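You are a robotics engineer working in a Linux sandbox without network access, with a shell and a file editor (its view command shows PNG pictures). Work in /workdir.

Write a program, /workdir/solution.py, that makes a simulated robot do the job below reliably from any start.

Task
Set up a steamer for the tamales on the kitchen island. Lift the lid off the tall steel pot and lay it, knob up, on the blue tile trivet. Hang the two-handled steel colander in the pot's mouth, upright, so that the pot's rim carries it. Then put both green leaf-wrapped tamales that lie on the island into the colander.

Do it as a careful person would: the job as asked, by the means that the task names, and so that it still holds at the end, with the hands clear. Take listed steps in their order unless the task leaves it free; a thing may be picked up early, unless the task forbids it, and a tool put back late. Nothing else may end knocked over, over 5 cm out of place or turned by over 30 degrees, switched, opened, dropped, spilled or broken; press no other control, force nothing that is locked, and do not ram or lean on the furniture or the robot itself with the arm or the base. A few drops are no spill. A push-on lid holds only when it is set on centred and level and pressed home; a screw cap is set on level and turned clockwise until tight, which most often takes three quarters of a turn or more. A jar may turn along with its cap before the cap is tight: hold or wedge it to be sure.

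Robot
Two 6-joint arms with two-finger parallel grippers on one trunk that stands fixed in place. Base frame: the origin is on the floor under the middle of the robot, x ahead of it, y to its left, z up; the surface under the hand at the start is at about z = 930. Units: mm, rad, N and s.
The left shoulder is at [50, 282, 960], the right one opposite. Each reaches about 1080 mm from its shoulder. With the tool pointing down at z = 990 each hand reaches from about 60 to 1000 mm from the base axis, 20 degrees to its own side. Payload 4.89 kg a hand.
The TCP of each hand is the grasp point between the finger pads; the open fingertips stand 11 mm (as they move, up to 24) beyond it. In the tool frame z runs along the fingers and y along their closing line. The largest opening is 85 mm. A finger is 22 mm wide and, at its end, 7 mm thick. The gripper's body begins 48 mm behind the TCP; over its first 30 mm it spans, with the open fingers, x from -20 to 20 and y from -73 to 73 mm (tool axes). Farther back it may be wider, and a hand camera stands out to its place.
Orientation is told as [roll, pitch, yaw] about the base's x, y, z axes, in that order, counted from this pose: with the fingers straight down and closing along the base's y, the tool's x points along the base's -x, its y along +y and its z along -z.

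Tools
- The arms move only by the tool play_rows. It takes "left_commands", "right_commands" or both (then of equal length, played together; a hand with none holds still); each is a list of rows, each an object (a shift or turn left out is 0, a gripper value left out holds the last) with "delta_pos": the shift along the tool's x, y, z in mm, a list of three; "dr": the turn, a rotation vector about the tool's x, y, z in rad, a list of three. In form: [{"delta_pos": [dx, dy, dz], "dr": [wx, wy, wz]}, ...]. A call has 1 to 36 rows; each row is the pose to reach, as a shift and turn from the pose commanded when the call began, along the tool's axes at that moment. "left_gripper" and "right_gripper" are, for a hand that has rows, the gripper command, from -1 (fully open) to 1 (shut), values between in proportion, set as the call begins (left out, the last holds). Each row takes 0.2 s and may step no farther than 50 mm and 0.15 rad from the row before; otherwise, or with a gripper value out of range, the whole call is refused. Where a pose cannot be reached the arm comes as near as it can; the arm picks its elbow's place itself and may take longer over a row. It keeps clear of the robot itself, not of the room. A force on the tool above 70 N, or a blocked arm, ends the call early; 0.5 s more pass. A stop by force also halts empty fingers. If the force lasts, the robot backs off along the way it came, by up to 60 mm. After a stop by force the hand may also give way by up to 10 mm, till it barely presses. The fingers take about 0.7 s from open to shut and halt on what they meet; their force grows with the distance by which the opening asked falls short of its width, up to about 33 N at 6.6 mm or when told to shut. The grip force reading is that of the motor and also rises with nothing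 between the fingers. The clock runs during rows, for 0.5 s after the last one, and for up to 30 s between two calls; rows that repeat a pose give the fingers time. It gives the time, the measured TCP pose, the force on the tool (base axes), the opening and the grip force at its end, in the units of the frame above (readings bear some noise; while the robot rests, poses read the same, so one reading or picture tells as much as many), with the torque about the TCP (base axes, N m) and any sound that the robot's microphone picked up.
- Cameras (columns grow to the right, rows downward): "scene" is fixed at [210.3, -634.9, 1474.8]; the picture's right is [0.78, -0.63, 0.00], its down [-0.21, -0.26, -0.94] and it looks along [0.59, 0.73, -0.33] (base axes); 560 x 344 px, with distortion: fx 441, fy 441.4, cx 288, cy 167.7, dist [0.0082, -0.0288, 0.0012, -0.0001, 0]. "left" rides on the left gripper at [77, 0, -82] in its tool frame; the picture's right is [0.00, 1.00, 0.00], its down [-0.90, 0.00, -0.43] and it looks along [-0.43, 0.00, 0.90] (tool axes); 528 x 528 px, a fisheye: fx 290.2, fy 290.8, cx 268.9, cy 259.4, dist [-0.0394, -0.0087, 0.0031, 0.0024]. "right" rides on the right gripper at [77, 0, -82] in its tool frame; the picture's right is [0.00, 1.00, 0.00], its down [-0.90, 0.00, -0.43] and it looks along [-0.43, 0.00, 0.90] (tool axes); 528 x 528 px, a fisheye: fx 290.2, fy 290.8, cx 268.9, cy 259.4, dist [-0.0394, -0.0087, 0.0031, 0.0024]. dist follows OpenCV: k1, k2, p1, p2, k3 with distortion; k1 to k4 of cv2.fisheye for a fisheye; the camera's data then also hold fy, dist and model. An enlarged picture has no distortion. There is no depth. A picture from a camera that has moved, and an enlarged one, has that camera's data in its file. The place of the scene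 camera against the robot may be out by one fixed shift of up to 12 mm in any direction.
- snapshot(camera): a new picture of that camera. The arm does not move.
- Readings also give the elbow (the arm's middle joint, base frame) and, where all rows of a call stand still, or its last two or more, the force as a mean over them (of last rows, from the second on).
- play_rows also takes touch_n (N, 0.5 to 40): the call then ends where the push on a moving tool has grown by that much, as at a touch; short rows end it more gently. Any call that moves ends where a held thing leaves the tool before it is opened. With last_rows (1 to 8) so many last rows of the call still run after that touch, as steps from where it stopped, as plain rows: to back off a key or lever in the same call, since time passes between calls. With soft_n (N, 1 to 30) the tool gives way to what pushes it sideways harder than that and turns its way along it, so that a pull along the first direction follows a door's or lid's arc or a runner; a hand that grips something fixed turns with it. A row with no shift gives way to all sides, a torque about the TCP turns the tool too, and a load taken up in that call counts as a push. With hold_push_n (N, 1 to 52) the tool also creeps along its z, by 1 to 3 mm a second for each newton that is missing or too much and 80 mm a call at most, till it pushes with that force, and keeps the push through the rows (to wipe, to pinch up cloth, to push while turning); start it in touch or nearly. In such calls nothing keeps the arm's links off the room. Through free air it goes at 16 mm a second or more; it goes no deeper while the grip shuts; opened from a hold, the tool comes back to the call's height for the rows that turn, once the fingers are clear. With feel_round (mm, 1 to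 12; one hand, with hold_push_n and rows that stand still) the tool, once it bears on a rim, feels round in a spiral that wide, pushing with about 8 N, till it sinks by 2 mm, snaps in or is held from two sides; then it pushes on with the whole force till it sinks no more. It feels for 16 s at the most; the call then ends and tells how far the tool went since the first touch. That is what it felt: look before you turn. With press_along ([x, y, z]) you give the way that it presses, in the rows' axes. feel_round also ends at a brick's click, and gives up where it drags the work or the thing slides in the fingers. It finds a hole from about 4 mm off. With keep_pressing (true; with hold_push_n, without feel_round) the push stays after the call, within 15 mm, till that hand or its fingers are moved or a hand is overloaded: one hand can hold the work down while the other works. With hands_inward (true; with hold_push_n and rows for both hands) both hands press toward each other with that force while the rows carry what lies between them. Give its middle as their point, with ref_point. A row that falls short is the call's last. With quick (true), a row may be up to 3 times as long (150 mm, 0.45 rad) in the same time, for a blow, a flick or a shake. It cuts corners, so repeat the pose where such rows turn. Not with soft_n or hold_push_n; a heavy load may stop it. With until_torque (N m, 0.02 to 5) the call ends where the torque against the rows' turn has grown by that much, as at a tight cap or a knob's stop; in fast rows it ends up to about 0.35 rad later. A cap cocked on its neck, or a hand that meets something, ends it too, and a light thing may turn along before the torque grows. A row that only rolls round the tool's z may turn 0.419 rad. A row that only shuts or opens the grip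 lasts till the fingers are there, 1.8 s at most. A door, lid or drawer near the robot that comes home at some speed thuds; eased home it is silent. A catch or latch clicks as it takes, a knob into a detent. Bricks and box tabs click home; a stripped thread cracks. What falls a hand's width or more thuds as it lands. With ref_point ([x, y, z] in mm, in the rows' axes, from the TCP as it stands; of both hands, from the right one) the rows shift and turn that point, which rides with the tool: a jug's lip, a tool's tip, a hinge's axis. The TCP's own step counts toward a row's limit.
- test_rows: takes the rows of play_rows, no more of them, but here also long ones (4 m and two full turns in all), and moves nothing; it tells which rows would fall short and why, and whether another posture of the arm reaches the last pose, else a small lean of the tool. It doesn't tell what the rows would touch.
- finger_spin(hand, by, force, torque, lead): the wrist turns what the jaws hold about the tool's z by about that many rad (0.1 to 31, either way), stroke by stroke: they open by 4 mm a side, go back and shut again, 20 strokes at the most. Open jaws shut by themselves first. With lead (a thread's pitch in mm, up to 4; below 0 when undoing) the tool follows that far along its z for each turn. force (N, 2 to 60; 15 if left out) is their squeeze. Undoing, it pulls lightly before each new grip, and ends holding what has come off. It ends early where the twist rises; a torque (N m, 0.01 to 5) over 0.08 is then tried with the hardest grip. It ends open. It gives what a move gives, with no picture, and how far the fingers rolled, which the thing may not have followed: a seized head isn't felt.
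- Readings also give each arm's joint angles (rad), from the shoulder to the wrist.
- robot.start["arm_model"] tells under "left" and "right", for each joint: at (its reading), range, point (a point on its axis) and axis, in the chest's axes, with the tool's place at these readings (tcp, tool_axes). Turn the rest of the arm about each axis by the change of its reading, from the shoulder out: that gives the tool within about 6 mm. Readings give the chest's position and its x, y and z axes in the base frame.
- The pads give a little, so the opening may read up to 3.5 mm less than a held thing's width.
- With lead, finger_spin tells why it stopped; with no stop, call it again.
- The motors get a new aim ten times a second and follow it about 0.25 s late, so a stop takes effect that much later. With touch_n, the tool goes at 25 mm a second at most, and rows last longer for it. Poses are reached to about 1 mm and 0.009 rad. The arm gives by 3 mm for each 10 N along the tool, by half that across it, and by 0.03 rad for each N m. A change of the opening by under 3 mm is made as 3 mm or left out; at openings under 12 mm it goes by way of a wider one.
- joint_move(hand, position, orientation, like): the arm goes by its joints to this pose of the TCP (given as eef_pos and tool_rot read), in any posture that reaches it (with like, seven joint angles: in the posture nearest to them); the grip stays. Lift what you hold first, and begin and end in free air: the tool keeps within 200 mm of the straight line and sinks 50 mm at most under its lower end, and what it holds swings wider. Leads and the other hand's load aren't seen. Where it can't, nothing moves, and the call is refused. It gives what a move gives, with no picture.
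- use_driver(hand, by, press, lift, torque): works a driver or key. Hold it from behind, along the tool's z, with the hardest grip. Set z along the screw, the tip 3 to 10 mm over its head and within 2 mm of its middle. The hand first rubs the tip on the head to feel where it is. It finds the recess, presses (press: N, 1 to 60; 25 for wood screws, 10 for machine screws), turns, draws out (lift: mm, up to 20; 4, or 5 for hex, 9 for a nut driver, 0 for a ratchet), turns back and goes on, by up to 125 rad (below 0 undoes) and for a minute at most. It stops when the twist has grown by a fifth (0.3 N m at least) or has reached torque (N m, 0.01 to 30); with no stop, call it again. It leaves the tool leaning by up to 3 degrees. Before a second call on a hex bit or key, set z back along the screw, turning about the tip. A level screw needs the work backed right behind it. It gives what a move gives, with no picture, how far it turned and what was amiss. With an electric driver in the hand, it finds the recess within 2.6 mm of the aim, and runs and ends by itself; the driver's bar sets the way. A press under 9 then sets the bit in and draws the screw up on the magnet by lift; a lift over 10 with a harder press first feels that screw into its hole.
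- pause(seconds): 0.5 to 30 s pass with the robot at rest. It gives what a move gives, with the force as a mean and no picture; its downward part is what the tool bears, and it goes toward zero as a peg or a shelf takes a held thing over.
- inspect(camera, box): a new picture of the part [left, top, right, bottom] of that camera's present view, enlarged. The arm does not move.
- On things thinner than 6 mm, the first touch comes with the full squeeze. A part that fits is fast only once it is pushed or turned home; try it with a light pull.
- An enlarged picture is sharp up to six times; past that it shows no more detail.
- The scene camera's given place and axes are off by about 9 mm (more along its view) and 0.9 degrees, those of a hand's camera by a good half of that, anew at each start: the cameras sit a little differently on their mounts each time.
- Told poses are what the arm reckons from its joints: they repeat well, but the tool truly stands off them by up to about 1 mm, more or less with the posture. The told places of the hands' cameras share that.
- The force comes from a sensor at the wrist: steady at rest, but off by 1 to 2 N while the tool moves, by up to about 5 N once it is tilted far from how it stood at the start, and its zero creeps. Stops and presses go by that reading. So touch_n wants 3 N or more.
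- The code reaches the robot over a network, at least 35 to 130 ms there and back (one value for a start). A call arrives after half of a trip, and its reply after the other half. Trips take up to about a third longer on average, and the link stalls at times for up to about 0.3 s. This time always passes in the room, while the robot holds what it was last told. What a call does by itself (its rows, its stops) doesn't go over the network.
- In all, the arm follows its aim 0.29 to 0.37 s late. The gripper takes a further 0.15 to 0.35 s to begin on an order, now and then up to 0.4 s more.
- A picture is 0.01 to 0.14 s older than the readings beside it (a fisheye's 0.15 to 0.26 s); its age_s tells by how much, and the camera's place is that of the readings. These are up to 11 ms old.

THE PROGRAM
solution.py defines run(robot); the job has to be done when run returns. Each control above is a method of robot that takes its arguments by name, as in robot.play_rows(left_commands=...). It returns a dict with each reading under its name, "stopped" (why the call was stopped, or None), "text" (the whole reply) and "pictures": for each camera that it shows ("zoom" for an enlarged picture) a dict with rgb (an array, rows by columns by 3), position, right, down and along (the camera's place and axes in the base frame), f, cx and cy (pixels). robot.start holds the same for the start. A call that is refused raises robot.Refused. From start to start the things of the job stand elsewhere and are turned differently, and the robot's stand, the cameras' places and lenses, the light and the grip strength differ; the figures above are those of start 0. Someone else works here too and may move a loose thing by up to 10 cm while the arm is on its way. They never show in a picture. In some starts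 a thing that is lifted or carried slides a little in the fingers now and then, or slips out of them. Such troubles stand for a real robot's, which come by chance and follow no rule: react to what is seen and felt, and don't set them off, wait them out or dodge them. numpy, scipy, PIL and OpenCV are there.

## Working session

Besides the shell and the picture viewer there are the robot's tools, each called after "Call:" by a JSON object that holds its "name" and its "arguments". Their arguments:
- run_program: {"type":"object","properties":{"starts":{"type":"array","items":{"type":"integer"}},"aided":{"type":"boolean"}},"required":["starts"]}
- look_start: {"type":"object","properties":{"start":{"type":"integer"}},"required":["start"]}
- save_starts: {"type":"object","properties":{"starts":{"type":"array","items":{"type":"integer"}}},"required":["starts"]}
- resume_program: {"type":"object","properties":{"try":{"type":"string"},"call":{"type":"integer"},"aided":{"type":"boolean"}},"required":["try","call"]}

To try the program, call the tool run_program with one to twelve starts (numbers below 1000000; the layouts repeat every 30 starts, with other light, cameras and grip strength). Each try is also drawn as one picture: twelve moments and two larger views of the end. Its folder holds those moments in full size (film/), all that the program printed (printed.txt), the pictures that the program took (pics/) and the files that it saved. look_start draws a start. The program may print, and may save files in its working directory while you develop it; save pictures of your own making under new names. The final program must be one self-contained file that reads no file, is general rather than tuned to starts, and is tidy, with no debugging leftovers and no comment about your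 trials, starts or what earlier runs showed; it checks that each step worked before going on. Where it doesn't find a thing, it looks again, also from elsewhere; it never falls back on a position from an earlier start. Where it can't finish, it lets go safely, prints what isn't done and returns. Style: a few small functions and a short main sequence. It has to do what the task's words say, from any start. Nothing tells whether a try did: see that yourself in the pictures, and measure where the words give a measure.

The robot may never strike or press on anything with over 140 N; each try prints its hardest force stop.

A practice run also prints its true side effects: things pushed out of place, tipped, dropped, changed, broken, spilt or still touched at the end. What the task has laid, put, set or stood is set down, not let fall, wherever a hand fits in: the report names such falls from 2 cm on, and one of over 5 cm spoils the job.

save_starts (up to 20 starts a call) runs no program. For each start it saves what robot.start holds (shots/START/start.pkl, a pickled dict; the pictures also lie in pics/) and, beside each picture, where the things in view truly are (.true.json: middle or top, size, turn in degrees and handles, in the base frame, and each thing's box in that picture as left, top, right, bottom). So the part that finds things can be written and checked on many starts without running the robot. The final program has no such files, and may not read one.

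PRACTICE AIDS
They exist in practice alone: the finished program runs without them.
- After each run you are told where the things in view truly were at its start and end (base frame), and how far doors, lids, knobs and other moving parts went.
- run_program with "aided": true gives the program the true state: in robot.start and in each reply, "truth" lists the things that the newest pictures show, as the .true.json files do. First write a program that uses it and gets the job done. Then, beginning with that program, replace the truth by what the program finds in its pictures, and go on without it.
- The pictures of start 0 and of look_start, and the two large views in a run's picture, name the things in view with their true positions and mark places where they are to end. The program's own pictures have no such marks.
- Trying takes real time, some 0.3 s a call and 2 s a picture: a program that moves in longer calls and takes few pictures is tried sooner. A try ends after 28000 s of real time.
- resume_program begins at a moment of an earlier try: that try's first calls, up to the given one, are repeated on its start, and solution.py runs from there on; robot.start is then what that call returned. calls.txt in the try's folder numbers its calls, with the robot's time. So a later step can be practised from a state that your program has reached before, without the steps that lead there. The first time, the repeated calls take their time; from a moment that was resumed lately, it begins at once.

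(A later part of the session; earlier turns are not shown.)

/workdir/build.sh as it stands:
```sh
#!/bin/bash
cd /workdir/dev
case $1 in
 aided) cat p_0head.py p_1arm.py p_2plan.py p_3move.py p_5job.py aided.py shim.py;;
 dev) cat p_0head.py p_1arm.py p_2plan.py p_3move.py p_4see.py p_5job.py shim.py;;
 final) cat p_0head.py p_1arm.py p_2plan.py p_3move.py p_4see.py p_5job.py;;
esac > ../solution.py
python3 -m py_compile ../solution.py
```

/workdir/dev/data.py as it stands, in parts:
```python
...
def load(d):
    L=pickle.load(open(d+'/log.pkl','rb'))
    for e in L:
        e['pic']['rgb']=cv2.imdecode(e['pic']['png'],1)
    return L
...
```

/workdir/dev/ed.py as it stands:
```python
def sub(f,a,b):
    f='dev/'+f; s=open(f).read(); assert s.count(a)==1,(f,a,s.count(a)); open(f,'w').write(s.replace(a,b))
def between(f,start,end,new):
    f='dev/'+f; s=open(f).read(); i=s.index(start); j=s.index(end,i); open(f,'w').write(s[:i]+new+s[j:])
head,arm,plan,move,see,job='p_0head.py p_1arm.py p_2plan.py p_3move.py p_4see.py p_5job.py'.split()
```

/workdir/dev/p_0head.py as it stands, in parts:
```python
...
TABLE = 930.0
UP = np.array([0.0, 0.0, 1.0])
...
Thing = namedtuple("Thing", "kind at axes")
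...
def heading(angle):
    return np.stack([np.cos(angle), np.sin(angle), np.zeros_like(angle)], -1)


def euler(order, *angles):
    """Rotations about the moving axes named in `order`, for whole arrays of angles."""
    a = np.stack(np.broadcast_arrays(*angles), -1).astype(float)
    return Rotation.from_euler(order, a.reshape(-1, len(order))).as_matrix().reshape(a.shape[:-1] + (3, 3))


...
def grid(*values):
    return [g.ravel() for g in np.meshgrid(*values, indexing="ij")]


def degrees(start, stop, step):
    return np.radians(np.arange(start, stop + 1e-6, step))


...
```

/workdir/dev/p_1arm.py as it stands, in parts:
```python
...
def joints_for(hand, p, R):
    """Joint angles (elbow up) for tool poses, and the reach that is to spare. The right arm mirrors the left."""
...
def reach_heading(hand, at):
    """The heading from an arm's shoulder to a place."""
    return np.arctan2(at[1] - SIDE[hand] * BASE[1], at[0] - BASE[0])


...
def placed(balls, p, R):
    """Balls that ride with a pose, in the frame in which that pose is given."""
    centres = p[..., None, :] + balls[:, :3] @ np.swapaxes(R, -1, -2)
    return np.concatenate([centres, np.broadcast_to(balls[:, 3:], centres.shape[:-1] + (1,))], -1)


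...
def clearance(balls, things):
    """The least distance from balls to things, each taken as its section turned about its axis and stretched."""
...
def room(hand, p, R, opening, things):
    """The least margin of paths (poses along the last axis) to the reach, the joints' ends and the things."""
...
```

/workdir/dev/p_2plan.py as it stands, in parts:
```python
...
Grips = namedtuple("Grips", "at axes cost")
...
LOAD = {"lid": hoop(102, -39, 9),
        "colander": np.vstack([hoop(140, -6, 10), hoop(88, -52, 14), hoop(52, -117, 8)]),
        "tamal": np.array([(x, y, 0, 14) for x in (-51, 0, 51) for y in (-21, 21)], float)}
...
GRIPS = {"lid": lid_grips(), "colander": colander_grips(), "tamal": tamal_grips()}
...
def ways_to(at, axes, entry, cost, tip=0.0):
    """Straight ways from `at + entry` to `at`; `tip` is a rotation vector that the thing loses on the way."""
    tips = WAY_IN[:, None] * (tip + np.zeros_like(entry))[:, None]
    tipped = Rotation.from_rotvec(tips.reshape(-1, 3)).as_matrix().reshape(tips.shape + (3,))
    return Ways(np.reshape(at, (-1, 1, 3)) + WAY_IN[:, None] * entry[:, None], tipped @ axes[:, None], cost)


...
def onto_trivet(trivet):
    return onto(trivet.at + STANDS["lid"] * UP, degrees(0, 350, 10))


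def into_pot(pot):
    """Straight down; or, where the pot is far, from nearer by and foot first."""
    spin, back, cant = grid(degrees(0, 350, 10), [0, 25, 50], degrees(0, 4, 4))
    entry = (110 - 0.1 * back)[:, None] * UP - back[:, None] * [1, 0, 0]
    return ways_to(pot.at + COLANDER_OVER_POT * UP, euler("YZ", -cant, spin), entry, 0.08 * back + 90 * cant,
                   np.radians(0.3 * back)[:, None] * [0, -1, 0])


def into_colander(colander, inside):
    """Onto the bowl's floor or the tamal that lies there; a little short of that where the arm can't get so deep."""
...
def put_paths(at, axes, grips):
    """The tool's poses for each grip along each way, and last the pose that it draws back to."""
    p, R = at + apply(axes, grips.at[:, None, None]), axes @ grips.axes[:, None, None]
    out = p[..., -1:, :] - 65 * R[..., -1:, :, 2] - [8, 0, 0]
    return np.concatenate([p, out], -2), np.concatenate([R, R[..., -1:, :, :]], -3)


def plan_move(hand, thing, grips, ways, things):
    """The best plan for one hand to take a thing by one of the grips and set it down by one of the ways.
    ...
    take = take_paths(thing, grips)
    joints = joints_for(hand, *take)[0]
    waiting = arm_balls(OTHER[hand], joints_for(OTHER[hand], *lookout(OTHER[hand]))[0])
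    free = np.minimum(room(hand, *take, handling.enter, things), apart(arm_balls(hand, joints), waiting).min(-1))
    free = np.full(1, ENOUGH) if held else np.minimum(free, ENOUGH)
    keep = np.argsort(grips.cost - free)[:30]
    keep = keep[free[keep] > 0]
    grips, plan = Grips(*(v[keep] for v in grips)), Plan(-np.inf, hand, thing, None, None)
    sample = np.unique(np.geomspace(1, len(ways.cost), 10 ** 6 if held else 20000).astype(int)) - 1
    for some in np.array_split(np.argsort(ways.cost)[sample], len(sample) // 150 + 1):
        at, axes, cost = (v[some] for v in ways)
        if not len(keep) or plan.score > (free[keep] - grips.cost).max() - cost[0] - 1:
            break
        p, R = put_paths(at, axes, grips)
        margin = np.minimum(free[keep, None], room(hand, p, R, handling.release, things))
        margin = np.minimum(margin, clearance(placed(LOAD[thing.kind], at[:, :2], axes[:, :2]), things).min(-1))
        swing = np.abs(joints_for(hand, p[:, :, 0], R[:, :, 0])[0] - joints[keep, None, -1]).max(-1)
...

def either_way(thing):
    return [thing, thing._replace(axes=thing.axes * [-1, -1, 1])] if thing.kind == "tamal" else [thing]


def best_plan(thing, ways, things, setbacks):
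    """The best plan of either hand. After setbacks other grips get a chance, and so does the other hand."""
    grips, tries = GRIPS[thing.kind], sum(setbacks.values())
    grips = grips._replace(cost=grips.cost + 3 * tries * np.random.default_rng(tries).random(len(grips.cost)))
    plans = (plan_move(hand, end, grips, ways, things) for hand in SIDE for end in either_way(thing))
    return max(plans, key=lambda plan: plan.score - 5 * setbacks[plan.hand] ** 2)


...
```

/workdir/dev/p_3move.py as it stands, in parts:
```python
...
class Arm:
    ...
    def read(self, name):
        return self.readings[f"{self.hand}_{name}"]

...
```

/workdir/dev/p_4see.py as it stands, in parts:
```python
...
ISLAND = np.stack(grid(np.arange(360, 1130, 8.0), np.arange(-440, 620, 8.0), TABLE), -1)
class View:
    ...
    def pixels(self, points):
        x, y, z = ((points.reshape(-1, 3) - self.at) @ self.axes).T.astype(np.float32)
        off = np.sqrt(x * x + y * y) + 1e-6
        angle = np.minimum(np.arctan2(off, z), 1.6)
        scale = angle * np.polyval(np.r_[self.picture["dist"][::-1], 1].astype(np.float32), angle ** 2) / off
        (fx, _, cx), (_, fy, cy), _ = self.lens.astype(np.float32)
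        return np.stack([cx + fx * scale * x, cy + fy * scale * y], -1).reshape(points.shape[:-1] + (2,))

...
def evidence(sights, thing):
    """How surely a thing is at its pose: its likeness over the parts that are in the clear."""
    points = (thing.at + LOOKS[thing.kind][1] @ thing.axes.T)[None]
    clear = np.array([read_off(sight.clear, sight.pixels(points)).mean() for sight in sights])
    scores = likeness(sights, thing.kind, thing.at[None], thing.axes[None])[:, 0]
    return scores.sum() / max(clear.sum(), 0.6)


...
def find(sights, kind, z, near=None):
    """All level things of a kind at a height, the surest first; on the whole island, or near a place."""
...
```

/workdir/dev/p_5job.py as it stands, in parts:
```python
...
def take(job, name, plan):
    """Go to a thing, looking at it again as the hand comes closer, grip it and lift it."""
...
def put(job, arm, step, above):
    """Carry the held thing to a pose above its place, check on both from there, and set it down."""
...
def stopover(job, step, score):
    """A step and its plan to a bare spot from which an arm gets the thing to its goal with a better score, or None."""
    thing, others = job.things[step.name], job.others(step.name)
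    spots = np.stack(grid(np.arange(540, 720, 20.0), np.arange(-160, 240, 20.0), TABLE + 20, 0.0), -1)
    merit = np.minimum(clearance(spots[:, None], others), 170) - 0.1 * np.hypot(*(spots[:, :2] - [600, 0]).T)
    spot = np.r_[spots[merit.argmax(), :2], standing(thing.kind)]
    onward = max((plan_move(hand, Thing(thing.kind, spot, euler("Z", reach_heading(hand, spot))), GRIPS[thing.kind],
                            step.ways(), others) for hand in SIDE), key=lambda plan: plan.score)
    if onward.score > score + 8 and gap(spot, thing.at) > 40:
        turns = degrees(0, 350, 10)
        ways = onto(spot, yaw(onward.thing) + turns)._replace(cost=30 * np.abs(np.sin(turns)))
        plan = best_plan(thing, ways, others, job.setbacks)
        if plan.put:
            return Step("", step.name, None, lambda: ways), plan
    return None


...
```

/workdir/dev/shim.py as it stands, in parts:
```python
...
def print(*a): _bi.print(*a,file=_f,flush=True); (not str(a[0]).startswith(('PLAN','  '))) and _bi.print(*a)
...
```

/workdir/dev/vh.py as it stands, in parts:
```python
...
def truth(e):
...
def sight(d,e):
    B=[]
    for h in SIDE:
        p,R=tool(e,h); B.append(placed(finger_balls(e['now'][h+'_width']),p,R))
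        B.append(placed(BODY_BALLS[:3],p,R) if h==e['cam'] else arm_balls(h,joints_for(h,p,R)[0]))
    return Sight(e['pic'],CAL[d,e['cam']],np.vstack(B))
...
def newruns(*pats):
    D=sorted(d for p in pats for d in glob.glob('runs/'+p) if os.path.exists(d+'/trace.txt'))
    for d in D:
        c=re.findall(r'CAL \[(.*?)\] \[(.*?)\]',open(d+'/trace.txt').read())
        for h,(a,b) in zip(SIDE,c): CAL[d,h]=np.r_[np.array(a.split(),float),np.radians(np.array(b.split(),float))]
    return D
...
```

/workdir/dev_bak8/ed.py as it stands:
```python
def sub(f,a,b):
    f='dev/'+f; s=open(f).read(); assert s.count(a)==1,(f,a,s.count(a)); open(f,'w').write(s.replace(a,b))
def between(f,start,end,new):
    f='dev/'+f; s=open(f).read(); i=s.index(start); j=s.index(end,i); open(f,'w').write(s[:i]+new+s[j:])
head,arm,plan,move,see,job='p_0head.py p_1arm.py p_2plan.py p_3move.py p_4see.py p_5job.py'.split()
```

```bash
cd /workdir; for r in 067_start72 065_start42; do grep -E "PLAN tamal|LOAD tamal" runs/$r/trace.txt | cut -c1-130; done; cat > dev/e2.py <<'E'
exec(''.join(open('dev/'+f).read() for f in ['p_0head.py','p_1arm.py','p_2plan.py']))
np.set_printoptions(precision=1,suppress=True)
for px,py in [(1005,82),(1009,86)]:
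    pot=Thing('pot',np.array([px,py,1102.]),np.eye(3)); col=Thing('colander',np.array([px,py,1150.]),euler('Z',np.radians(72)))
    lid=Thing('lid',np.array([847,366,982.]),np.eye(3))
    ways=into_colander(col,0)
    for at,y in [((619,-166),168),((600,0),-38),((700,100),-27)]:
        t=Thing('tamal',np.array([*at,944.]),euler('Z',np.radians(y)))
        p=best_plan(t,ways,[pot,col,lid],Counter())
        g=(p.take[2][0]-t.at)@p.thing.axes; R=p.put[-2][1]
        print(px,at,p.hand,round(p.score,1),p.put[-2][0],'grip',g,'lean',np.degrees(np.arccos(-p.take[2][1][2,2])).round(),'put lean',np.degrees(np.arccos(-R[2,2])).round(),'spare',joints_for(p.hand,*map(np.array,zip(*p.put)))[1])
E
python3 dev/e2.py
```

```text
  [70] PLAN tamal left -34.7 [1012.   84. 1108.]
  [70] PLAN tamal right 11.2 [602.  -1. 949.]
  [89] LOAD tamal[600, 1, 994] t0 e[2, -1, 0]
  [99] PLAN tamal left -30.5 [1002.   84. 1116.]
  [113] PLAN tamal left -31.2 [1003.   83. 1116.]
  [132] LOAD tamal[955, 96, 1187] t1 e[-3, 1, 1] -> colander[1005, 81, 1150] t0 e[-1, -2, 0]
  [144] PLAN tamal left -3.8 [1003.   85. 1110.]
  [163] LOAD tamal[969, 92, 1188] t0 e[-2, 1, 2] -> colander[1005, 83, 1150] t0 e[-1, 0, 0]
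  [70] PLAN tamal left -20.5 [ 998.   82. 1102.]
  [90] LOAD tamal[948, 82, 1188] t10 e[0, 0, 0] -> colander[1003, 83, 1150] t4 e[0, 1, 0]
  [103] PLAN tamal left -1.0 [ 999.   87. 1110.]
  [117] PLAN tamal left -3.5 [ 998.   87. 1110.]
  [136] LOAD tamal[962, 97, 1187] t0 e[-1, 1, 1] -> colander[1001, 83, 1150] t4 e[1, 1, 0]
1005 (619, -166) left -32.0 [1011.6   82.6 1106. ] grip [-1.8 -0.2  4.9] lean 20.0 put lean 40.0 spare [19.  15.3 10.   4.3 32.4]
1005 (600, 0) left -23.9 [1001.    83.6 1113.5] grip [-4.3  0.6  5.5] lean 38.0 put lean 38.0 spare [23.9 18.8 12.2  5.4 30. ]
1005 (700, 100) left -23.8 [1001.    83.6 1113.5] grip [-4.3  0.6  5.5] lean 38.0 put lean 38.0 spare [23.9 18.8 12.2  5.4 30. ]
1009 (619, -166) left -35.1 [1014.2   86.9 1107.7] grip [-5.7 -0.7  4.8] lean 50.0 put lean 40.0 spare [ 5.4  5.9  5.1  3.3 31.5]
1009 (600, 0) left -26.3 [1005.    87.6 1113.5] grip [-4.3  0.6  5.5] lean 38.0 put lean 38.0 spare [21.7 16.5  9.9  3.1 27.7]
1009 (700, 100) left -26.2 [1005.    87.6 1113.5] grip [-4.3  0.6  5.5] lean 38.0 put lean 38.0 spare [21.7 16.5  9.9  3.1 27.7]
```

```bash
cd /workdir; cat > dev/e3.py <<'E'
exec(''.join(open('dev/'+f).read() for f in ['p_0head.py','p_1arm.py','p_2plan.py']))
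from multiprocessing import Pool
G0=GRIPS['tamal']
G1=Grips(np.vstack([G0.at,G0.at-[22,0,0]]),np.vstack([G0.axes]*2),np.r_[G0.cost,G0.cost+12])
G2=Grips(G0.at-[22,0,0],G0.axes,G0.cost+12)
def one(a):
    px,py=a
    pot=Thing('pot',np.array([px,py,1102.]),np.eye(3)); col=Thing('colander',np.array([px,py,1150.]),euler('Z',np.radians(72)))
    lid=Thing('lid',np.array([847,400,982.]),np.eye(3)); tr=Thing('trivet',np.array([847,400,938.]),np.eye(3))
    c0=Thing('colander',np.array([550,80,1055.]),euler('Z',1.6))
    s=f'{px},{py}: lid {best_plan(Thing("lid",pot.at+42*UP,np.eye(3)),onto_trivet(tr),[pot,c0,tr],Counter()).score:.0f}'
    s+=f' col {best_plan(c0,into_pot(pot),[pot,lid],Counter()).score:.0f}'
    for G in (G0,G2):
        GRIPS['tamal']=G
        ps=[best_plan(Thing('tamal',np.array([600,0,944.]),euler('Z',y)),into_colander(col,0),[pot,col,lid],Counter()) for y in (-0.66,0.66)]
        p=max(ps,key=lambda p:p.score)
        if p.put:
            pp,R=p.put[-2]; g=(p.thing.at-p.take[2][0])@p.take[2][1]
            s+=f' | tamal {p.hand} {p.score:.0f} short {(pp+R@g)[2]-1078:.0f}'
        else: s+=' | none'
    return s
with Pool(2) as P: print('\n'.join(P.map(one,[(965,15),(985,0),(1005,82),(1005,20),(1005,-40),(1020,82),(1020,150),(1035,82),(1035,150),(1050,150)])))
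E
time python3 dev/e3.py
```

```text
965,15: lid 7 col -3 | tamal left -16 short 6 | tamal left -37 short 36
985,0: lid 6 col -6 | tamal right -39 short 36 | tamal right -42 short 24
1005,82: lid 7 col -5 | tamal left -24 short 30 | tamal left -41 short 30
1005,20: lid 6 col -inf | none | tamal left -51 short 30
1005,-40: lid 5 col -8 | tamal right -45 short 30 | tamal right -42 short 24
1020,82: lid 6 col -7 | tamal left -32 short 36 | tamal left -45 short 24
1020,150: lid 7 col -5 | tamal left -19 short 18 | tamal left -40 short 30
1035,82: lid 6 col -inf | none | tamal left -62 short 36
1035,150: lid 7 col -5 | tamal left -32 short 36 | tamal left -45 short 24
1050,150: lid 6 col -inf | none | tamal left -62 short 36
real	1m28.326s
user	2m33.314s
sys	0m0.386s
```

```bash
cd /workdir; ./build.sh final; awk 'length>120' solution.py; grep -nE "open\(|pickle|truth|SPY|imwrite|import " solution.py; wc -l solution.py; rm -rf dev_bak8; cp -r dev dev_bak8
```

```text
5:from collections import Counter, namedtuple
6:from contextlib import suppress
7:from copy import copy
8:from itertools import chain, combinations
10:import cv2
11:import numpy as np
12:from scipy.optimize import least_squares
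13:from scipy.spatial.transform import Rotation
1107 solution.py
```

Call:
{"name": "run_program", "arguments": {"starts": [20,21,22,23,24,25,26,27,28,29]}}

```text
start 20: the program ran to its end; ended at 276 s after 150 calls; force stops 0; side effects: none; picture: runs/071_start20/film.png
truly, at the start (base frame, mm): stock pot lid middle [895.0, -3.0, 1123.0], turned -19.0 degrees; tile trivet middle [606.0, 314.0, 934.0], turned 49.0 degrees; colander middle [467.0, 20.0, 992.0], turned 90.0 degrees; stock pot middle [895.0, -3.0, 1016.0], turned -19.0 degrees; leaf-wrapped tamal middle [493.0, -224.0, 944.0], turned 103.0 degrees; leaf-wrapped tamal middle [815.0, -305.0, 944.0], turned -20.0 degrees; block of cheese middle [437.0, 320.0, 950.0]
truly, at the end (base frame, mm): stock pot lid middle [608.0, 314.0, 965.0], turned -4.0 degrees; tile trivet middle [606.0, 314.0, 934.0], turned 49.0 degrees; colander middle [892.0, -2.0, 1087.0], turned 120.0 degrees; stock pot middle [895.0, -3.0, 1016.0], turned -19.0 degrees; leaf-wrapped tamal middle [892.0, -3.0, 1107.0], turned 145.0 degrees; leaf-wrapped tamal middle [895.0, -3.0, 1079.0], turned 11.0 degrees
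The tamal is not where it was.

start 21: the program ran to its end; ended at 341 s after 181 calls; force stops 0; side effects: none; picture: runs/071_start21/film.png
truly, at the start (base frame, mm): stock pot lid middle [912.0, 134.0, 1123.0], turned -162.0 degrees; tile trivet middle [802.0, 415.0, 934.0], turned -37.0 degrees; colander middle [493.0, 111.0, 992.0], turned -13.0 degrees; stock pot middle [912.0, 134.0, 1016.0], turned -162.0 degrees; leaf-wrapped tamal middle [777.0, -131.0, 944.0], turned -10.0 degrees; leaf-wrapped tamal middle [800.0, -234.0, 944.0], turned 10.0 degrees
truly, at the end (base frame, mm): stock pot lid middle [799.0, 415.0, 965.0], turned -111.0 degrees; tile trivet middle [802.0, 415.0, 934.0], turned -37.0 degrees; colander middle [911.0, 134.0, 1087.0], turned -47.0 degrees; stock pot middle [912.0, 134.0, 1016.0], turned -162.0 degrees; leaf-wrapped tamal middle [913.0, 133.0, 1079.0], turned 6.0 degrees; leaf-wrapped tamal middle [912.0, 135.0, 1106.0], turned 159.0 degrees
The tamal is not where it was.

start 22: the program ran to its end; ended at 353 s after 188 calls; force stops 0; side effects: none; picture: runs/071_start22/film.png
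truly, at the start (base frame, mm): stock pot lid middle [944.0, 171.0, 1123.0], turned -4.0 degrees; tile trivet middle [862.0, 413.0, 934.0], turned -112.0 degrees; colander middle [600.0, -13.0, 992.0], turned -124.0 degrees; stock pot middle [944.0, 171.0, 1016.0], turned -4.0 degrees; leaf-wrapped tamal middle [886.0, -70.0, 944.0], turned -170.0 degrees; leaf-wrapped tamal middle [882.0, -207.0, 944.0], turned 116.0 degrees
truly, at the end (base frame, mm): stock pot lid middle [859.0, 414.0, 965.0], turned -20.0 degrees; tile trivet middle [862.0, 413.0, 934.0], turned -112.0 degrees; colander middle [941.0, 171.0, 1088.0], turned -151.0 degrees; stock pot middle [944.0, 172.0, 1016.0], turned -4.0 degrees; leaf-wrapped tamal middle [940.0, 174.0, 1107.0], turned -177.0 degrees; leaf-wrapped tamal middle [947.0, 171.0, 1079.0], turned 158.0 degrees
The right arm did not get there: stopped in row 16 (right hand): the held thing left the tool; the commanded pose is now the measured one.
The left arm did not get there: stopped in row 5 (left hand): the held thing left the tool; the commanded pose is now the measured one.

start 23: the program ran to its end; ended at 248 s after 134 calls; force stops 0; side effects: none; picture: runs/071_start23/film.png
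truly, at the start (base frame, mm): stock pot lid middle [896.0, 13.0, 1123.0], turned -99.0 degrees; tile trivet middle [841.0, 356.0, 934.0], turned -102.0 degrees; colander middle [492.0, 59.0, 992.0], turned 76.0 degrees; stock pot middle [896.0, 13.0, 1016.0], turned -99.0 degrees; leaf-wrapped tamal middle [614.0, -319.0, 944.0], turned 8.0 degrees; leaf-wrapped tamal middle [857.0, -302.0, 944.0], turned -114.0 degrees
truly, at the end (base frame, mm): stock pot lid middle [840.0, 355.0, 965.0], turned -119.0 degrees; tile trivet middle [841.0, 356.0, 934.0], turned -102.0 degrees; colander middle [896.0, 12.0, 1087.0], turned 102.0 degrees; stock pot middle [897.0, 13.0, 1016.0], turned -98.0 degrees; leaf-wrapped tamal middle [897.0, 14.0, 1079.0], turned -5.0 degrees; leaf-wrapped tamal middle [899.0, 9.0, 1107.0], turned -141.0 degrees

start 24: the program ran to its end; ended at 257 s after 136 calls; force stops 0; side effects: none; picture: runs/071_start24/film.png
truly, at the start (base frame, mm): stock pot lid middle [804.0, -8.0, 1123.0], turned -10.0 degrees; tile trivet middle [682.0, 288.0, 934.0], turned -167.0 degrees; colander middle [481.0, 41.0, 992.0], turned -179.0 degrees; stock pot middle [804.0, -8.0, 1016.0], turned -10.0 degrees; leaf-wrapped tamal middle [630.0, -263.0, 944.0], turned -70.0 degrees; leaf-wrapped tamal middle [912.0, -301.0, 944.0], turned 102.0 degrees; block of cheese middle [453.0, 320.0, 950.0]
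truly, at the end (base frame, mm): stock pot lid middle [680.0, 288.0, 965.0], turned 23.0 degrees; tile trivet middle [682.0, 288.0, 934.0], turned -167.0 degrees; colander middle [804.0, -7.0, 1087.0], turned 120.0 degrees; stock pot middle [804.0, -8.0, 1016.0], turned -10.0 degrees; leaf-wrapped tamal middle [805.0, -8.0, 1079.0], turned 12.0 degrees; leaf-wrapped tamal middle [805.0, -7.0, 1107.0], turned 167.0 degrees

start 25: the program ran to its end; ended at 1527 s after 729 calls; force stops 0; side effects: leaf-wrapped tamal was let fall 3 cm into its place; picture: runs/071_start25/film.png
truly, at the start (base frame, mm): stock pot lid middle [1063.0, -217.0, 1123.0], turned -11.0 degrees; tile trivet middle [897.0, 209.0, 934.0], turned -90.0 degrees; colander middle [505.0, -202.0, 992.0], turned 0.0 degrees; stock pot middle [1063.0, -217.0, 1016.0], turned -11.0 degrees; leaf-wrapped tamal middle [577.0, -484.0, 944.0], turned 153.0 degrees; leaf-wrapped tamal middle [900.0, -449.0, 944.0], turned 144.0 degrees; block of cheese middle [599.0, 120.0, 950.0]
truly, at the end (base frame, mm): stock pot lid middle [893.0, 210.0, 965.0], turned 107.0 degrees; tile trivet middle [897.0, 209.0, 934.0], turned -90.0 degrees; colander middle [1063.0, -219.0, 1087.0], turned -63.0 degrees; stock pot middle [1062.0, -217.0, 1016.0], turned -11.0 degrees; leaf-wrapped tamal middle [577.0, -484.0, 944.0], turned 153.0 degrees; leaf-wrapped tamal middle [1073.0, -220.0, 1077.0], turned 171.0 degrees
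No arm can hang the colander in the pot.
No arm can hang the colander in the pot.
No arm can hang the colander in the pot.
Something is missing to put a tamal into the colander.
Something is missing to put a tamal into the colander.
Something is missing to put a tamal into the colander.
Not done: put a tamal into the colander

start 26: the program ran to its end; ended at 261 s after 138 calls; force stops 0; side effects: none; picture: runs/071_start26/film.png
truly, at the start (base frame, mm): stock pot lid middle [830.0, 46.0, 1123.0], turned 90.0 degrees; tile trivet middle [928.0, 307.0, 934.0], turned -171.0 degrees; colander middle [525.0, 83.0, 992.0], turned 115.0 degrees; stock pot middle [830.0, 46.0, 1016.0], turned 90.0 degrees; leaf-wrapped tamal middle [464.0, -192.0, 944.0], turned 20.0 degrees; leaf-wrapped tamal middle [744.0, -189.0, 944.0], turned -32.0 degrees; block of cheese middle [530.0, 366.0, 950.0]
truly, at the end (base frame, mm): stock pot lid middle [926.0, 305.0, 965.0], turned 115.0 degrees; tile trivet middle [928.0, 307.0, 934.0], turned -171.0 degrees; colander middle [830.0, 46.0, 1087.0], turned 79.0 degrees; stock pot middle [830.0, 46.0, 1016.0], turned 90.0 degrees; leaf-wrapped tamal middle [832.0, 45.0, 1079.0], turned -2.0 degrees; leaf-wrapped tamal middle [830.0, 44.0, 1107.0], turned 12.0 degrees

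start 27: the program ran to its end; ended at 327 s after 183 calls; force stops 0; side effects: none; picture: runs/071_start27/film.png
truly, at the start (base frame, mm): stock pot lid middle [913.0, 102.0, 1123.0], turned 85.0 degrees; tile trivet middle [684.0, 338.0, 934.0], turned -97.0 degrees; colander middle [490.0, 46.0, 992.0], turned 6.0 degrees; stock pot middle [913.0, 102.0, 1016.0], turned 85.0 degrees; leaf-wrapped tamal middle [441.0, -303.0, 944.0], turned -180.0 degrees; leaf-wrapped tamal middle [1004.0, -202.0, 944.0], turned -91.0 degrees; block of cheese middle [489.0, 320.0, 950.0]
truly, at the end (base frame, mm): stock pot lid middle [684.0, 339.0, 965.0], turned 155.0 degrees; tile trivet middle [684.0, 338.0, 934.0], turned -97.0 degrees; colander middle [912.0, 101.0, 1087.0], turned 82.0 degrees; stock pot middle [913.0, 102.0, 1016.0], turned 85.0 degrees; leaf-wrapped tamal middle [923.0, 101.0, 1077.0], turned -176.0 degrees; leaf-wrapped tamal middle [922.0, 106.0, 1106.0], turned -23.0 degrees
The right arm did not get there: stopped in row 9 (right hand): the held thing left the tool; the commanded pose is now the measured one.
The right arm did not get there: stopped in row 24 (right hand): the held thing left the tool; the commanded pose is now the measured one.

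start 28: the program ran to its end; ended at 410 s after 218 calls; force stops 0; side effects: none; picture: runs/071_start28/film.png
truly, at the start (base frame, mm): stock pot lid middle [895.0, 85.0, 1123.0], turned -173.0 degrees; tile trivet middle [699.0, 370.0, 934.0], turned -105.0 degrees; colander middle [561.0, -59.0, 992.0], turned -90.0 degrees; stock pot middle [895.0, 85.0, 1016.0], turned -173.0 degrees; leaf-wrapped tamal middle [844.0, -267.0, 944.0], turned 170.0 degrees; leaf-wrapped tamal middle [1061.0, -195.0, 944.0], turned 80.0 degrees
truly, at the end (base frame, mm): stock pot lid middle [697.0, 370.0, 965.0], turned -143.0 degrees; tile trivet middle [699.0, 370.0, 934.0], turned -105.0 degrees; colander middle [896.0, 84.0, 1087.0], turned -100.0 degrees; stock pot middle [895.0, 85.0, 1016.0], turned -173.0 degrees; leaf-wrapped tamal middle [896.0, 82.0, 1107.0], turned 160.0 degrees; leaf-wrapped tamal middle [894.0, 84.0, 1079.0], turned 161.0 degrees
The tamal is not where it was.

start 29: the program ran to its end; ended at 356 s after 190 calls; force stops 0; side effects: none; picture: runs/071_start29/film.png
truly, at the start (base frame, mm): stock pot lid middle [968.0, 72.0, 1123.0], turned 177.0 degrees; tile trivet middle [883.0, 331.0, 934.0], turned 71.0 degrees; colander middle [593.0, 36.0, 992.0], turned -96.0 degrees; stock pot middle [968.0, 72.0, 1016.0], turned 177.0 degrees; leaf-wrapped tamal middle [840.0, -205.0, 944.0], turned -131.0 degrees; leaf-wrapped tamal middle [1075.0, -234.0, 944.0], turned 33.0 degrees
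truly, at the end (base frame, mm): stock pot lid middle [879.0, 331.0, 965.0], turned 161.0 degrees; tile trivet middle [883.0, 331.0, 934.0], turned 71.0 degrees; colander middle [967.0, 72.0, 1087.0], turned -141.0 degrees; stock pot middle [969.0, 72.0, 1016.0], turned 177.0 degrees; leaf-wrapped tamal middle [968.0, 71.0, 1080.0], turned -21.0 degrees; leaf-wrapped tamal middle [966.0, 71.0, 1108.0], turned 161.0 degrees
```

```bash
cd /workdir; ls runs/071_start25 runs/071_start25/pics | head -20; ls runs/071_start25/pics | wc -l; grep -nE "ISLAND|-230|380, 1100|540, 720|600, 0|SIDE\[hand\], 1[0-9]{3}|lookout\(hand\):" solution.py | cut -c1-170
```

```text
runs/071_start25:
calls.txt
film
film.png
pics
printed.txt
solution.py

runs/071_start25/pics:
000_left.json
000_left.png
000_right.json
000_right.png
000_scene.json
000_scene.png
003_left.json
003_left.png
007_left.json
007_left.png
011_right.json
378
180:def lookout(hand):
182:    return np.array([480.0, 400.0 * SIDE[hand], 1400.0]), leaning(-0.6 * SIDE[hand], 0.95)
396:        outward = (after.at[:2] < np.minimum(tamal.at[:2], [450, -230])).any()
560:ISLAND = np.stack(grid(np.arange(360, 1130, 8.0), np.arange(-440, 620, 8.0), TABLE), -1)
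594:    x, y = np.meshgrid(np.arange(380, 1100, 1.5), np.arange(-400, 700, 1.5))
636:        top = self.pixels(ISLAND[None])
763:    places = ISLAND + (z - TABLE) * UP
883:            job.travel(job.arms[hand], (np.array([x, 180 * SIDE[hand], 1380]), leaning(-0.6 * SIDE[hand], x / 900)))
892:        job.travel(arm, (np.array([520.0, 260 * SIDE[hand], 1290]), leaning(0, 0, SIDE[hand] * np.pi / 2)))
1022:    spots = np.stack(grid(np.arange(540, 720, 20.0), np.arange(-160, 240, 20.0), TABLE + 20, 0.0), -1)
1023:    merit = np.minimum(clearance(spots[:, None], others), 170) - 0.1 * np.hypot(*(spots[:, :2] - [600, 0]).T)
```

View /workdir/runs/071_start25/film.png

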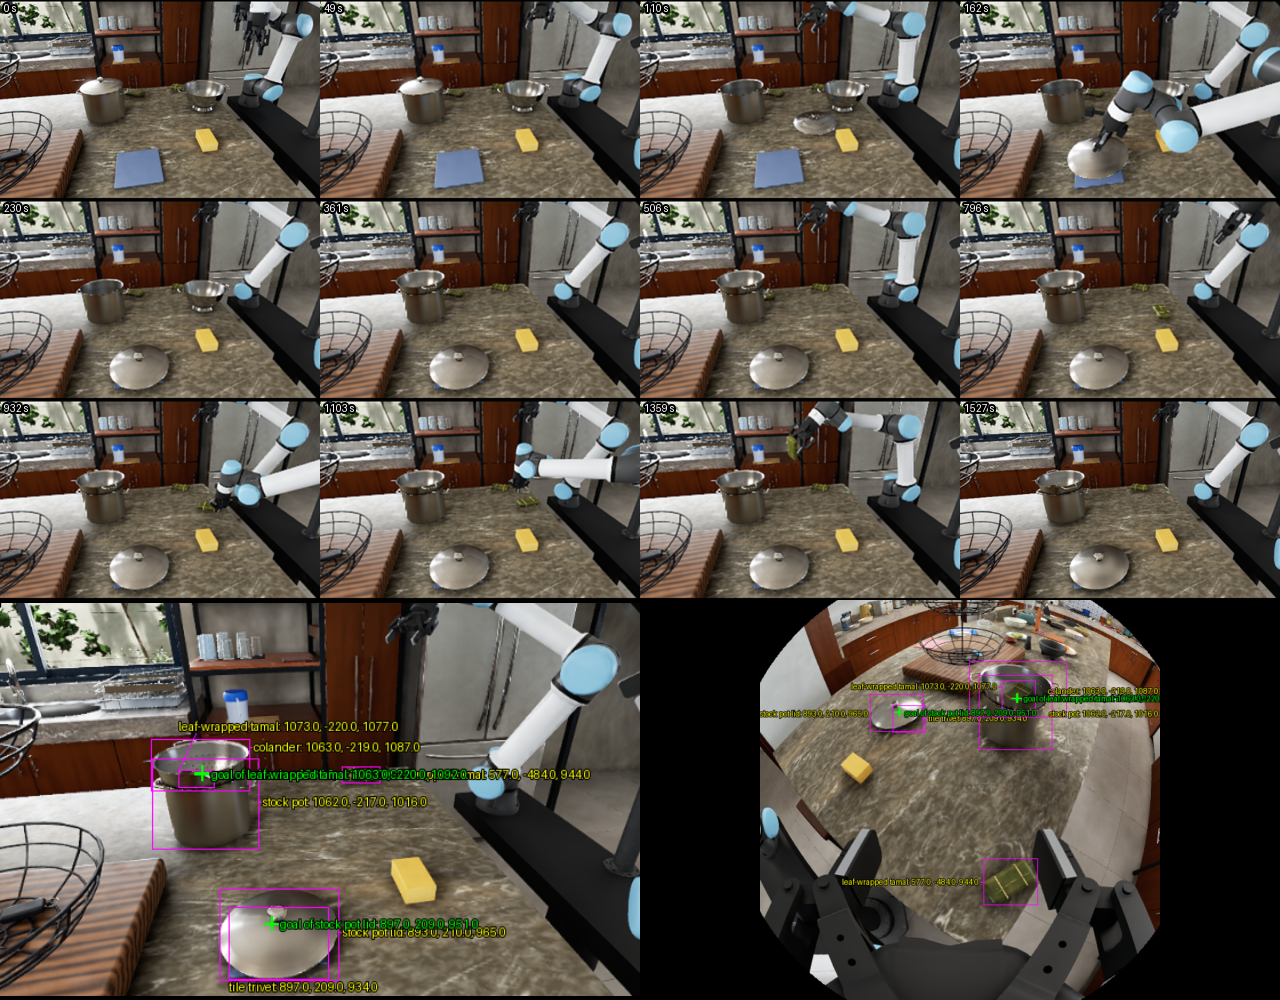

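```bash
cd /workdir; cat > dev/e4.py <<'E'
exec(''.join(open('dev/'+f).read() for f in ['p_0head.py','p_1arm.py','p_2plan.py']))
import time,sys
from multiprocessing import Pool
np.set_printoptions(precision=1,suppress=True)
def T(k,x,y,z,a=0): return Thing(k,np.array([x,y,z],float),euler('Z',np.radians(a)))
def show(n,p,t0):
    if not p.put: return f'{n}: none {time.process_time()-t0:.0f}s'
    pp,R=p.put[-2]; g=(p.thing.at-p.take[2][0])@p.take[2][1]
    return f'{n}: {p.hand} {p.score:.0f} at {pp+R@g} spare {joints_for(p.hand,*map(np.array,zip(*p.put)))[1]} {time.process_time()-t0:.0f}s'
def one(d):
    px,py=1063+d,-217
    pot=T('pot',px,py,1102); col=T('colander',px,py,1150,-63); lid=T('lid',893,210,982); tr=T('trivet',897,209,938); c0=T('colander',505,-202,1055); b=T('block',599,120,950)
    t1,t2=T('tamal',577,-484,944,153),T('tamal',900,-449,944,144)
    o=[f'--- {d}']
    for n,th,w,ot in [('lid',T('lid',px,py,1144),onto_trivet(tr),[pot,c0,tr,b,t1,t2]),('col',c0,into_pot(pot),[pot,lid,b,t1,t2]),
        ('t1',t1,into_colander(col,0),[pot,col,lid,b,t2]),('t2',t2,into_colander(col,0),[pot,col,lid,b,t1]),('t2 second',t2,into_colander(col,1),[pot,col,lid,b]),
        ('spot',T('tamal',620,-100,944,30),into_colander(col,0),[pot,col,lid,b]),('spot second',T('tamal',620,-100,944,30),into_colander(col,1),[pot,col,lid,b])]:
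        t0=time.process_time(); o.append(show(n,best_plan(th,w,ot,Counter()),t0))
    return '\n'.join(o)
with Pool(2) as P: print('\n'.join(P.map(one,[-4,0,4,8])))
E
python3 dev/e4.py
```

```text
--- -4
lid: none 0s
col: right -7 at [1059. -217. 1150.] spare [12.8 12.5 10.8  8.2  5.7] 0s
t1: right -78 at [1067.7 -212.  1114. ] spare [25.  18.6 10.9  3.4 37.4] 3s
t2: none 2s
t2 second: right -22 at [1059. -217. 1122.] spare [12.  10.   7.1  3.9 35.7] 2s
spot: right -46 at [1030.  -224.8 1108. ] spare [19.4 15.1  9.4  3.4 21.8] 3s
spot second: right -18 at [1059. -217. 1122.] spare [30.1 22.  12.9  4.3 35.6] 3s
--- 0
lid: none 0s
col: none 0s
t1: none 3s
t2: none 2s
t2 second: right -23 at [1063. -217. 1122.] spare [13.3 11.   7.9  4.5 37.6] 2s
spot: none 3s
spot second: right -23 at [1063. -217. 1122.] spare [29.2 21.1 12.   3.4 35.4] 3s
--- 4
lid: none 0s
col: none 0s
t1: none 3s
t2: none 2s
t2 second: right -28 at [1038.  -209.2 1122. ] spare [20.2 18.7 16.3 13.6 41.9] 2s
spot: none 3s
spot second: right -26 at [1076.7 -214.4 1128. ] spare [34.1 24.3 13.5  3.6 42.8] 3s
--- 8
lid: none 0s
col: none 0s
t1: none 3s
t2: none 2s
t2 second: right -28 at [1042.  -209.2 1122. ] spare [16.7 15.2 12.7  9.9 38.4] 2s
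spot: none 3s
spot second: right -28 at [1071. -217. 1140.] spare [25.8 19.2 12.1  5.6 43.7] 3s
```

```bash
cd /workdir; cat > dev/e5.py <<'E'
src=''.join(open('dev/'+f).read() for f in ['p_0head.py','p_1arm.py','p_2plan.py'])
exec(src)
from multiprocessing import Pool
def T(k,x,y,z,a=0): return Thing(k,np.array([x,y,z],float),euler('Z',np.radians(a)))
G=GRIPS['tamal']
def one(a):
    hand,px,py,off=a
    pot=T('pot',px,py,1102); col=T('colander',px,py,1150,-63)
    h0=reach_heading(hand,col.at)
    sel=np.where((np.abs(G.axes[:,2,1])<0.01)&(G.axes[:,0,1]>0.05)&(G.axes[:,0,2]>0.2))[0]
    g=Grips(G.at[sel]-[off,0,0],G.axes[sel],G.cost[sel])
    for short in range(0,49,6):
        spin,slope,ahead,back=grid(h0+degrees(-30,30,15),degrees(-20,40,10),[-30,-15,0,10,20],[40,55,70])
        depth=72-short+0*spin
        at=col.at-depth[:,None]*UP+ahead[:,None]*heading(spin)
        w=ways_to(at,euler('ZY',spin,slope),(depth+38)[:,None]*UP-back[:,None]*heading(spin),0*spin)
        p,R=put_paths(w.at,w.axes,g)
        m=np.minimum(room(hand,p,R,80,[pot,col]),clearance(placed(LOAD['tamal'],w.at[:,:2],w.axes[:,:2]),[pot,col]).min(-1))
        if m.max()>0:
            i,k=np.unravel_index(m.argmax(),m.shape)
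            return f'{a} short {short} margin {m.max():.1f} n {(m>0).sum()} lean {np.degrees(np.arccos(-g.axes[i,2,2])):.0f} slope {np.degrees(slope[k]):.0f} spin {np.degrees(spin[k]-h0):.0f} ahead {ahead[k]} back {back[k]}'
    return f'{a} none'
with Pool(2) as P: print('\n'.join(P.map(one,[(h,x,y,o) for h,x,y in [('left',1005,82),('right',1063,-217),('right',1070,-217)] for o in (0,15,25,35)])))
E
python3 dev/e5.py
```

```text
('left', 1005, 82, 0) short 18 margin 0.2 n 3 lean 32 slope -10 spin -15 ahead 20 back 40
('left', 1005, 82, 15) short 24 margin 2.1 n 18 lean 50 slope 20 spin -15 ahead -30 back 40
('left', 1005, 82, 25) short 18 margin 2.8 n 13 lean 50 slope 20 spin -15 ahead -15 back 55
('left', 1005, 82, 35) short 18 margin 5.2 n 19 lean 62 slope 30 spin -15 ahead 0 back 55
('right', 1063, -217, 0) short 36 margin 1.3 n 3 lean 56 slope 20 spin 0 ahead -30 back 40
('right', 1063, -217, 15) short 30 margin 1.2 n 11 lean 44 slope 10 spin 0 ahead -30 back 40
('right', 1063, -217, 25) short 24 margin 1.3 n 3 lean 56 slope 20 spin 0 ahead -15 back 40
('right', 1063, -217, 35) short 18 margin 0.1 n 2 lean 62 slope 30 spin 0 ahead -15 back 55
('right', 1070, -217, 0) short 42 margin 2.8 n 24 lean 50 slope 10 spin 0 ahead -30 back 40
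('right', 1070, -217, 15) short 30 margin 1.2 n 6 lean 44 slope 10 spin 0 ahead -30 back 40
('right', 1070, -217, 25) short 24 margin 1.3 n 3 lean 56 slope 20 spin 0 ahead -15 back 40
('right', 1070, -217, 35) short 30 margin 2.8 n 18 lean 62 slope 20 spin -30 ahead 0 back 55
```

```bash
cd /workdir; python3 - <<'E'
exec(open('dev/ed.py').read())
sub(plan,"spin, back, cant = grid(degrees(0, 350, 10), [0, 25, 50], degrees(0, 4, 4))","spin, back, cant = grid(degrees(0, 350, 10), [0, 25, 50], np.radians([0, 4, 7]))")
sub(plan,"- [8, 0, 0]","- [12, 0, 0]")
sub(plan,'''def either_way(thing):''','''def plan_far(hand, thing, grips, ways, things):
    """The same; but where that plan is poor, a tamal may be held nearer its end, which reaches farther."""
    plan = plan_move(hand, thing, grips, ways, things)
    if thing.kind != "tamal" or plan.score > -15:
        return plan
    by_end = Grips(grips.at - [25, 0, 0], grips.axes, grips.cost + 4)
    return max(plan, plan_move(hand, thing, by_end, ways, things), key=lambda plan: plan.score)


def either_way(thing):''')
sub(plan,"plans = (plan_move(hand, end, grips, ways, things)","plans = (plan_far(hand, end, grips, ways, things)")
sub(job,'''    onward = max((plan_move(hand, Thing(thing.kind, spot, euler("Z", reach_heading(hand, spot))), GRIPS[thing.kind],
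                            step.ways(), others)''','''    onward = max((plan_far(hand, Thing(thing.kind, spot, euler("Z", reach_heading(hand, spot))), GRIPS[thing.kind],
                           step.ways(), others)''')
sub(see,'''ISLAND = np.stack(grid(np.arange(360, 1130, 8.0), np.arange(-440, 620, 8.0), TABLE), -1)
''','''# Places at the island's height: all that are searched, and those straight ahead, which give the colour of its top.
PLACES = np.stack(grid(np.arange(336, 1200, 8.0), np.arange(-760, 760, 8.0), TABLE), -1)
AHEAD = np.stack(grid(np.arange(360, 1130, 8.0), np.arange(-440, 620, 8.0), TABLE), -1)
''')
sub(see,"top = self.pixels(ISLAND[None])","top = self.pixels(AHEAD[None])")
sub(see,"places = ISLAND + (z - TABLE) * UP","places = PLACES + (z - TABLE) * UP")
E
python3 dev/e4.py | cut -c1-110
cat > dev/e6.py <<'E'
exec(open('dev/vh.py').read())
from multiprocessing import Pool
def one(d):
    L=pickle.load(open(d+'/log.pkl','rb'))
    S=[e for e in L if e['tag']=='survey']
    P=[(a,b) for a,b in zip(S,S[1:]) if a['cam']=='left' and b['cam']=='right' and b['n']-a['n']==2]
    out=[]
    for a,b in (P[0],P[1],P[-1]):
        for e in (a,b): e['pic']['rgb']=cv2.imdecode(e['pic']['png'],1)
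        ss=[sight(d,a),sight(d,b)]
        T=[t for e in L if abs(e['n']-a['n'])<12 for t in truth(e).values()]
        cov=[t for t in truth(a).values() if t.kind in('pot','lid','colander')]
        past=[s.past(cov) for s in ss]
        for kind,z,s in [('colander',1055,ss),('colander',1150,ss),('lid',1144,ss),('lid',982,ss),('pot',1102,ss),('trivet',938,past),('block',950,past),('tamal',944,past),('tamal',965,past)]:
            for t in find(s,kind,z):
                if not(360<t.at[0]<1125 and -440<t.at[1]<615): out.append(f'{d[5:]} {a["n"]} {kind} {t.at.round()} {evidence(s,t):.2f}')
    return out
D=newruns(*sys.argv[1:])
with Pool(2) as P: R=sum(P.map(one,D),[])
print(len(D),'runs; finds outside the old area:',len(R)); print('\n'.join(R[:40]))
E
time timeout 500 python3 dev/e6.py '068*' '070*'
```

```text
--- -4
lid: none 0s
col: right -6 at [1059. -217. 1150.] spare [12.8 12.5 10.8  8.2  9.1] 0s
t1: right -42 at [1059. -217. 1114.] spare [23.9 18.6 12.   5.4 30.7] 7s
t2: right -69 at [1059. -217. 1114.] spare [13.2 12.7 11.1  8.9 37. ] 4s
t2 second: right -18 at [1044. -217. 1104.] spare [ 6.4  7.5  7.3  6.1 27.4] 3s
spot: right -46 at [1030.  -224.8 1108. ] spare [19.4 15.1  9.4  3.4 25.4] 7s
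spot second: right -16 at [1044.5 -220.9 1104. ] spare [10.4 11.4 11.1  9.8 31. ] 6s
--- 0
lid: none 0s
col: right -8 at [1063. -217. 1150.] spare [9.4 9.  7.3 4.6 5.7] 0s
t1: right -45 at [1048.5 -220.9 1102. ] spare [25.2 22.  17.2 11.8 35.4] 7s
t2: right -72 at [1063. -217. 1114.] spare [ 9.7  9.1  7.5  5.2 33.4] 4s
t2 second: right -21 at [1048. -217. 1116.] spare [21.9 20.6 18.4 15.6 41.7] 4s
spot: right -48 at [1048.5 -220.9 1108. ] spare [31.4 23.  13.   3.2 23.4] 7s
spot second: right -16 at [1048.5 -220.9 1104. ] spare [ 6.9  7.9  7.5  6.1 27.4] 6s
--- 4
lid: none 0s
col: right -12 at [1067. -217. 1150.] spare [17.2 16.9 15.1 12.5 17.6] 0s
t1: right -45 at [1052.5 -220.9 1102. ] spare [21.7 18.4 13.5  8.  31.8] 6s
t2: none 4s
t2 second: right -21 at [1052. -217. 1116.] spare [18.4 17.1 14.8 11.9 38.2] 3s
spot: none 7s
spot second: right -20 at [1067. -217. 1116.] spare [14.3 12.6  9.8  6.6 35.6] 6s
--- 8
lid: none 0s
col: right -12 at [1071. -217. 1150.] spare [13.8 13.4 11.6  8.9 14.2] 0s
t1: right -45 at [1056.5 -220.9 1102. ] spare [18.2 14.8  9.8  4.3 28.2] 6s
t2: none 4s
t2 second: right -21 at [1056. -217. 1116.] spare [14.9 13.6 11.2  8.3 34.7] 3s
spot: none 7s
spot second: right -23 at [1056.5 -220.9 1110. ] spare [37.7 32.5 25.9 19.2 48.2] 6s
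24 runs; finds outside the old area: 10
068_start100 41 colander [ 679. -776. 1150.] 0.35
068_start100 41 colander [ 745. -773. 1150.] 0.31
068_start90 14 colander [ 752. -764. 1150.] 0.32
068_start90 41 colander [ 754. -766. 1150.] 0.32
068_start97 14 colander [ 654. -756. 1150.] 0.37
068_start97 43 colander [ 653. -751. 1150.] 0.35
068_start97 43 colander [ 747. -754. 1150.] 0.31
070_start102 14 lid [1126.  413. 1144.] 0.30
070_start102 41 lid [1125.  414. 1144.] 0.31
070_start134 41 lid [1125.  441. 1144.] 0.33
real	5m29.951s
user	10m11.457s
sys	0m34.855s
```

```bash
cd /workdir; python3 - <<'E'
exec(open('dev/ed.py').read())
sub(see,"PLACES = np.stack(grid(np.arange(336, 1200, 8.0), np.arange(-760, 760, 8.0), TABLE), -1)\nAHEAD = np.stack(grid(np.arange(360, 1130, 8.0), np.arange(-440, 620, 8.0), TABLE), -1)\n",
 "PLACES = np.stack(grid(np.arange(360, 1130, 8.0), np.arange(-616, 620, 8.0), TABLE), -1)\nAHEAD = PLACES[PLACES[:, 1] >= -440]\n")
sub(plan,"10 ** 6 if held else 20000","10 ** 6 if held else 60000")
E
./build.sh dev
```

```text
(no output)
```

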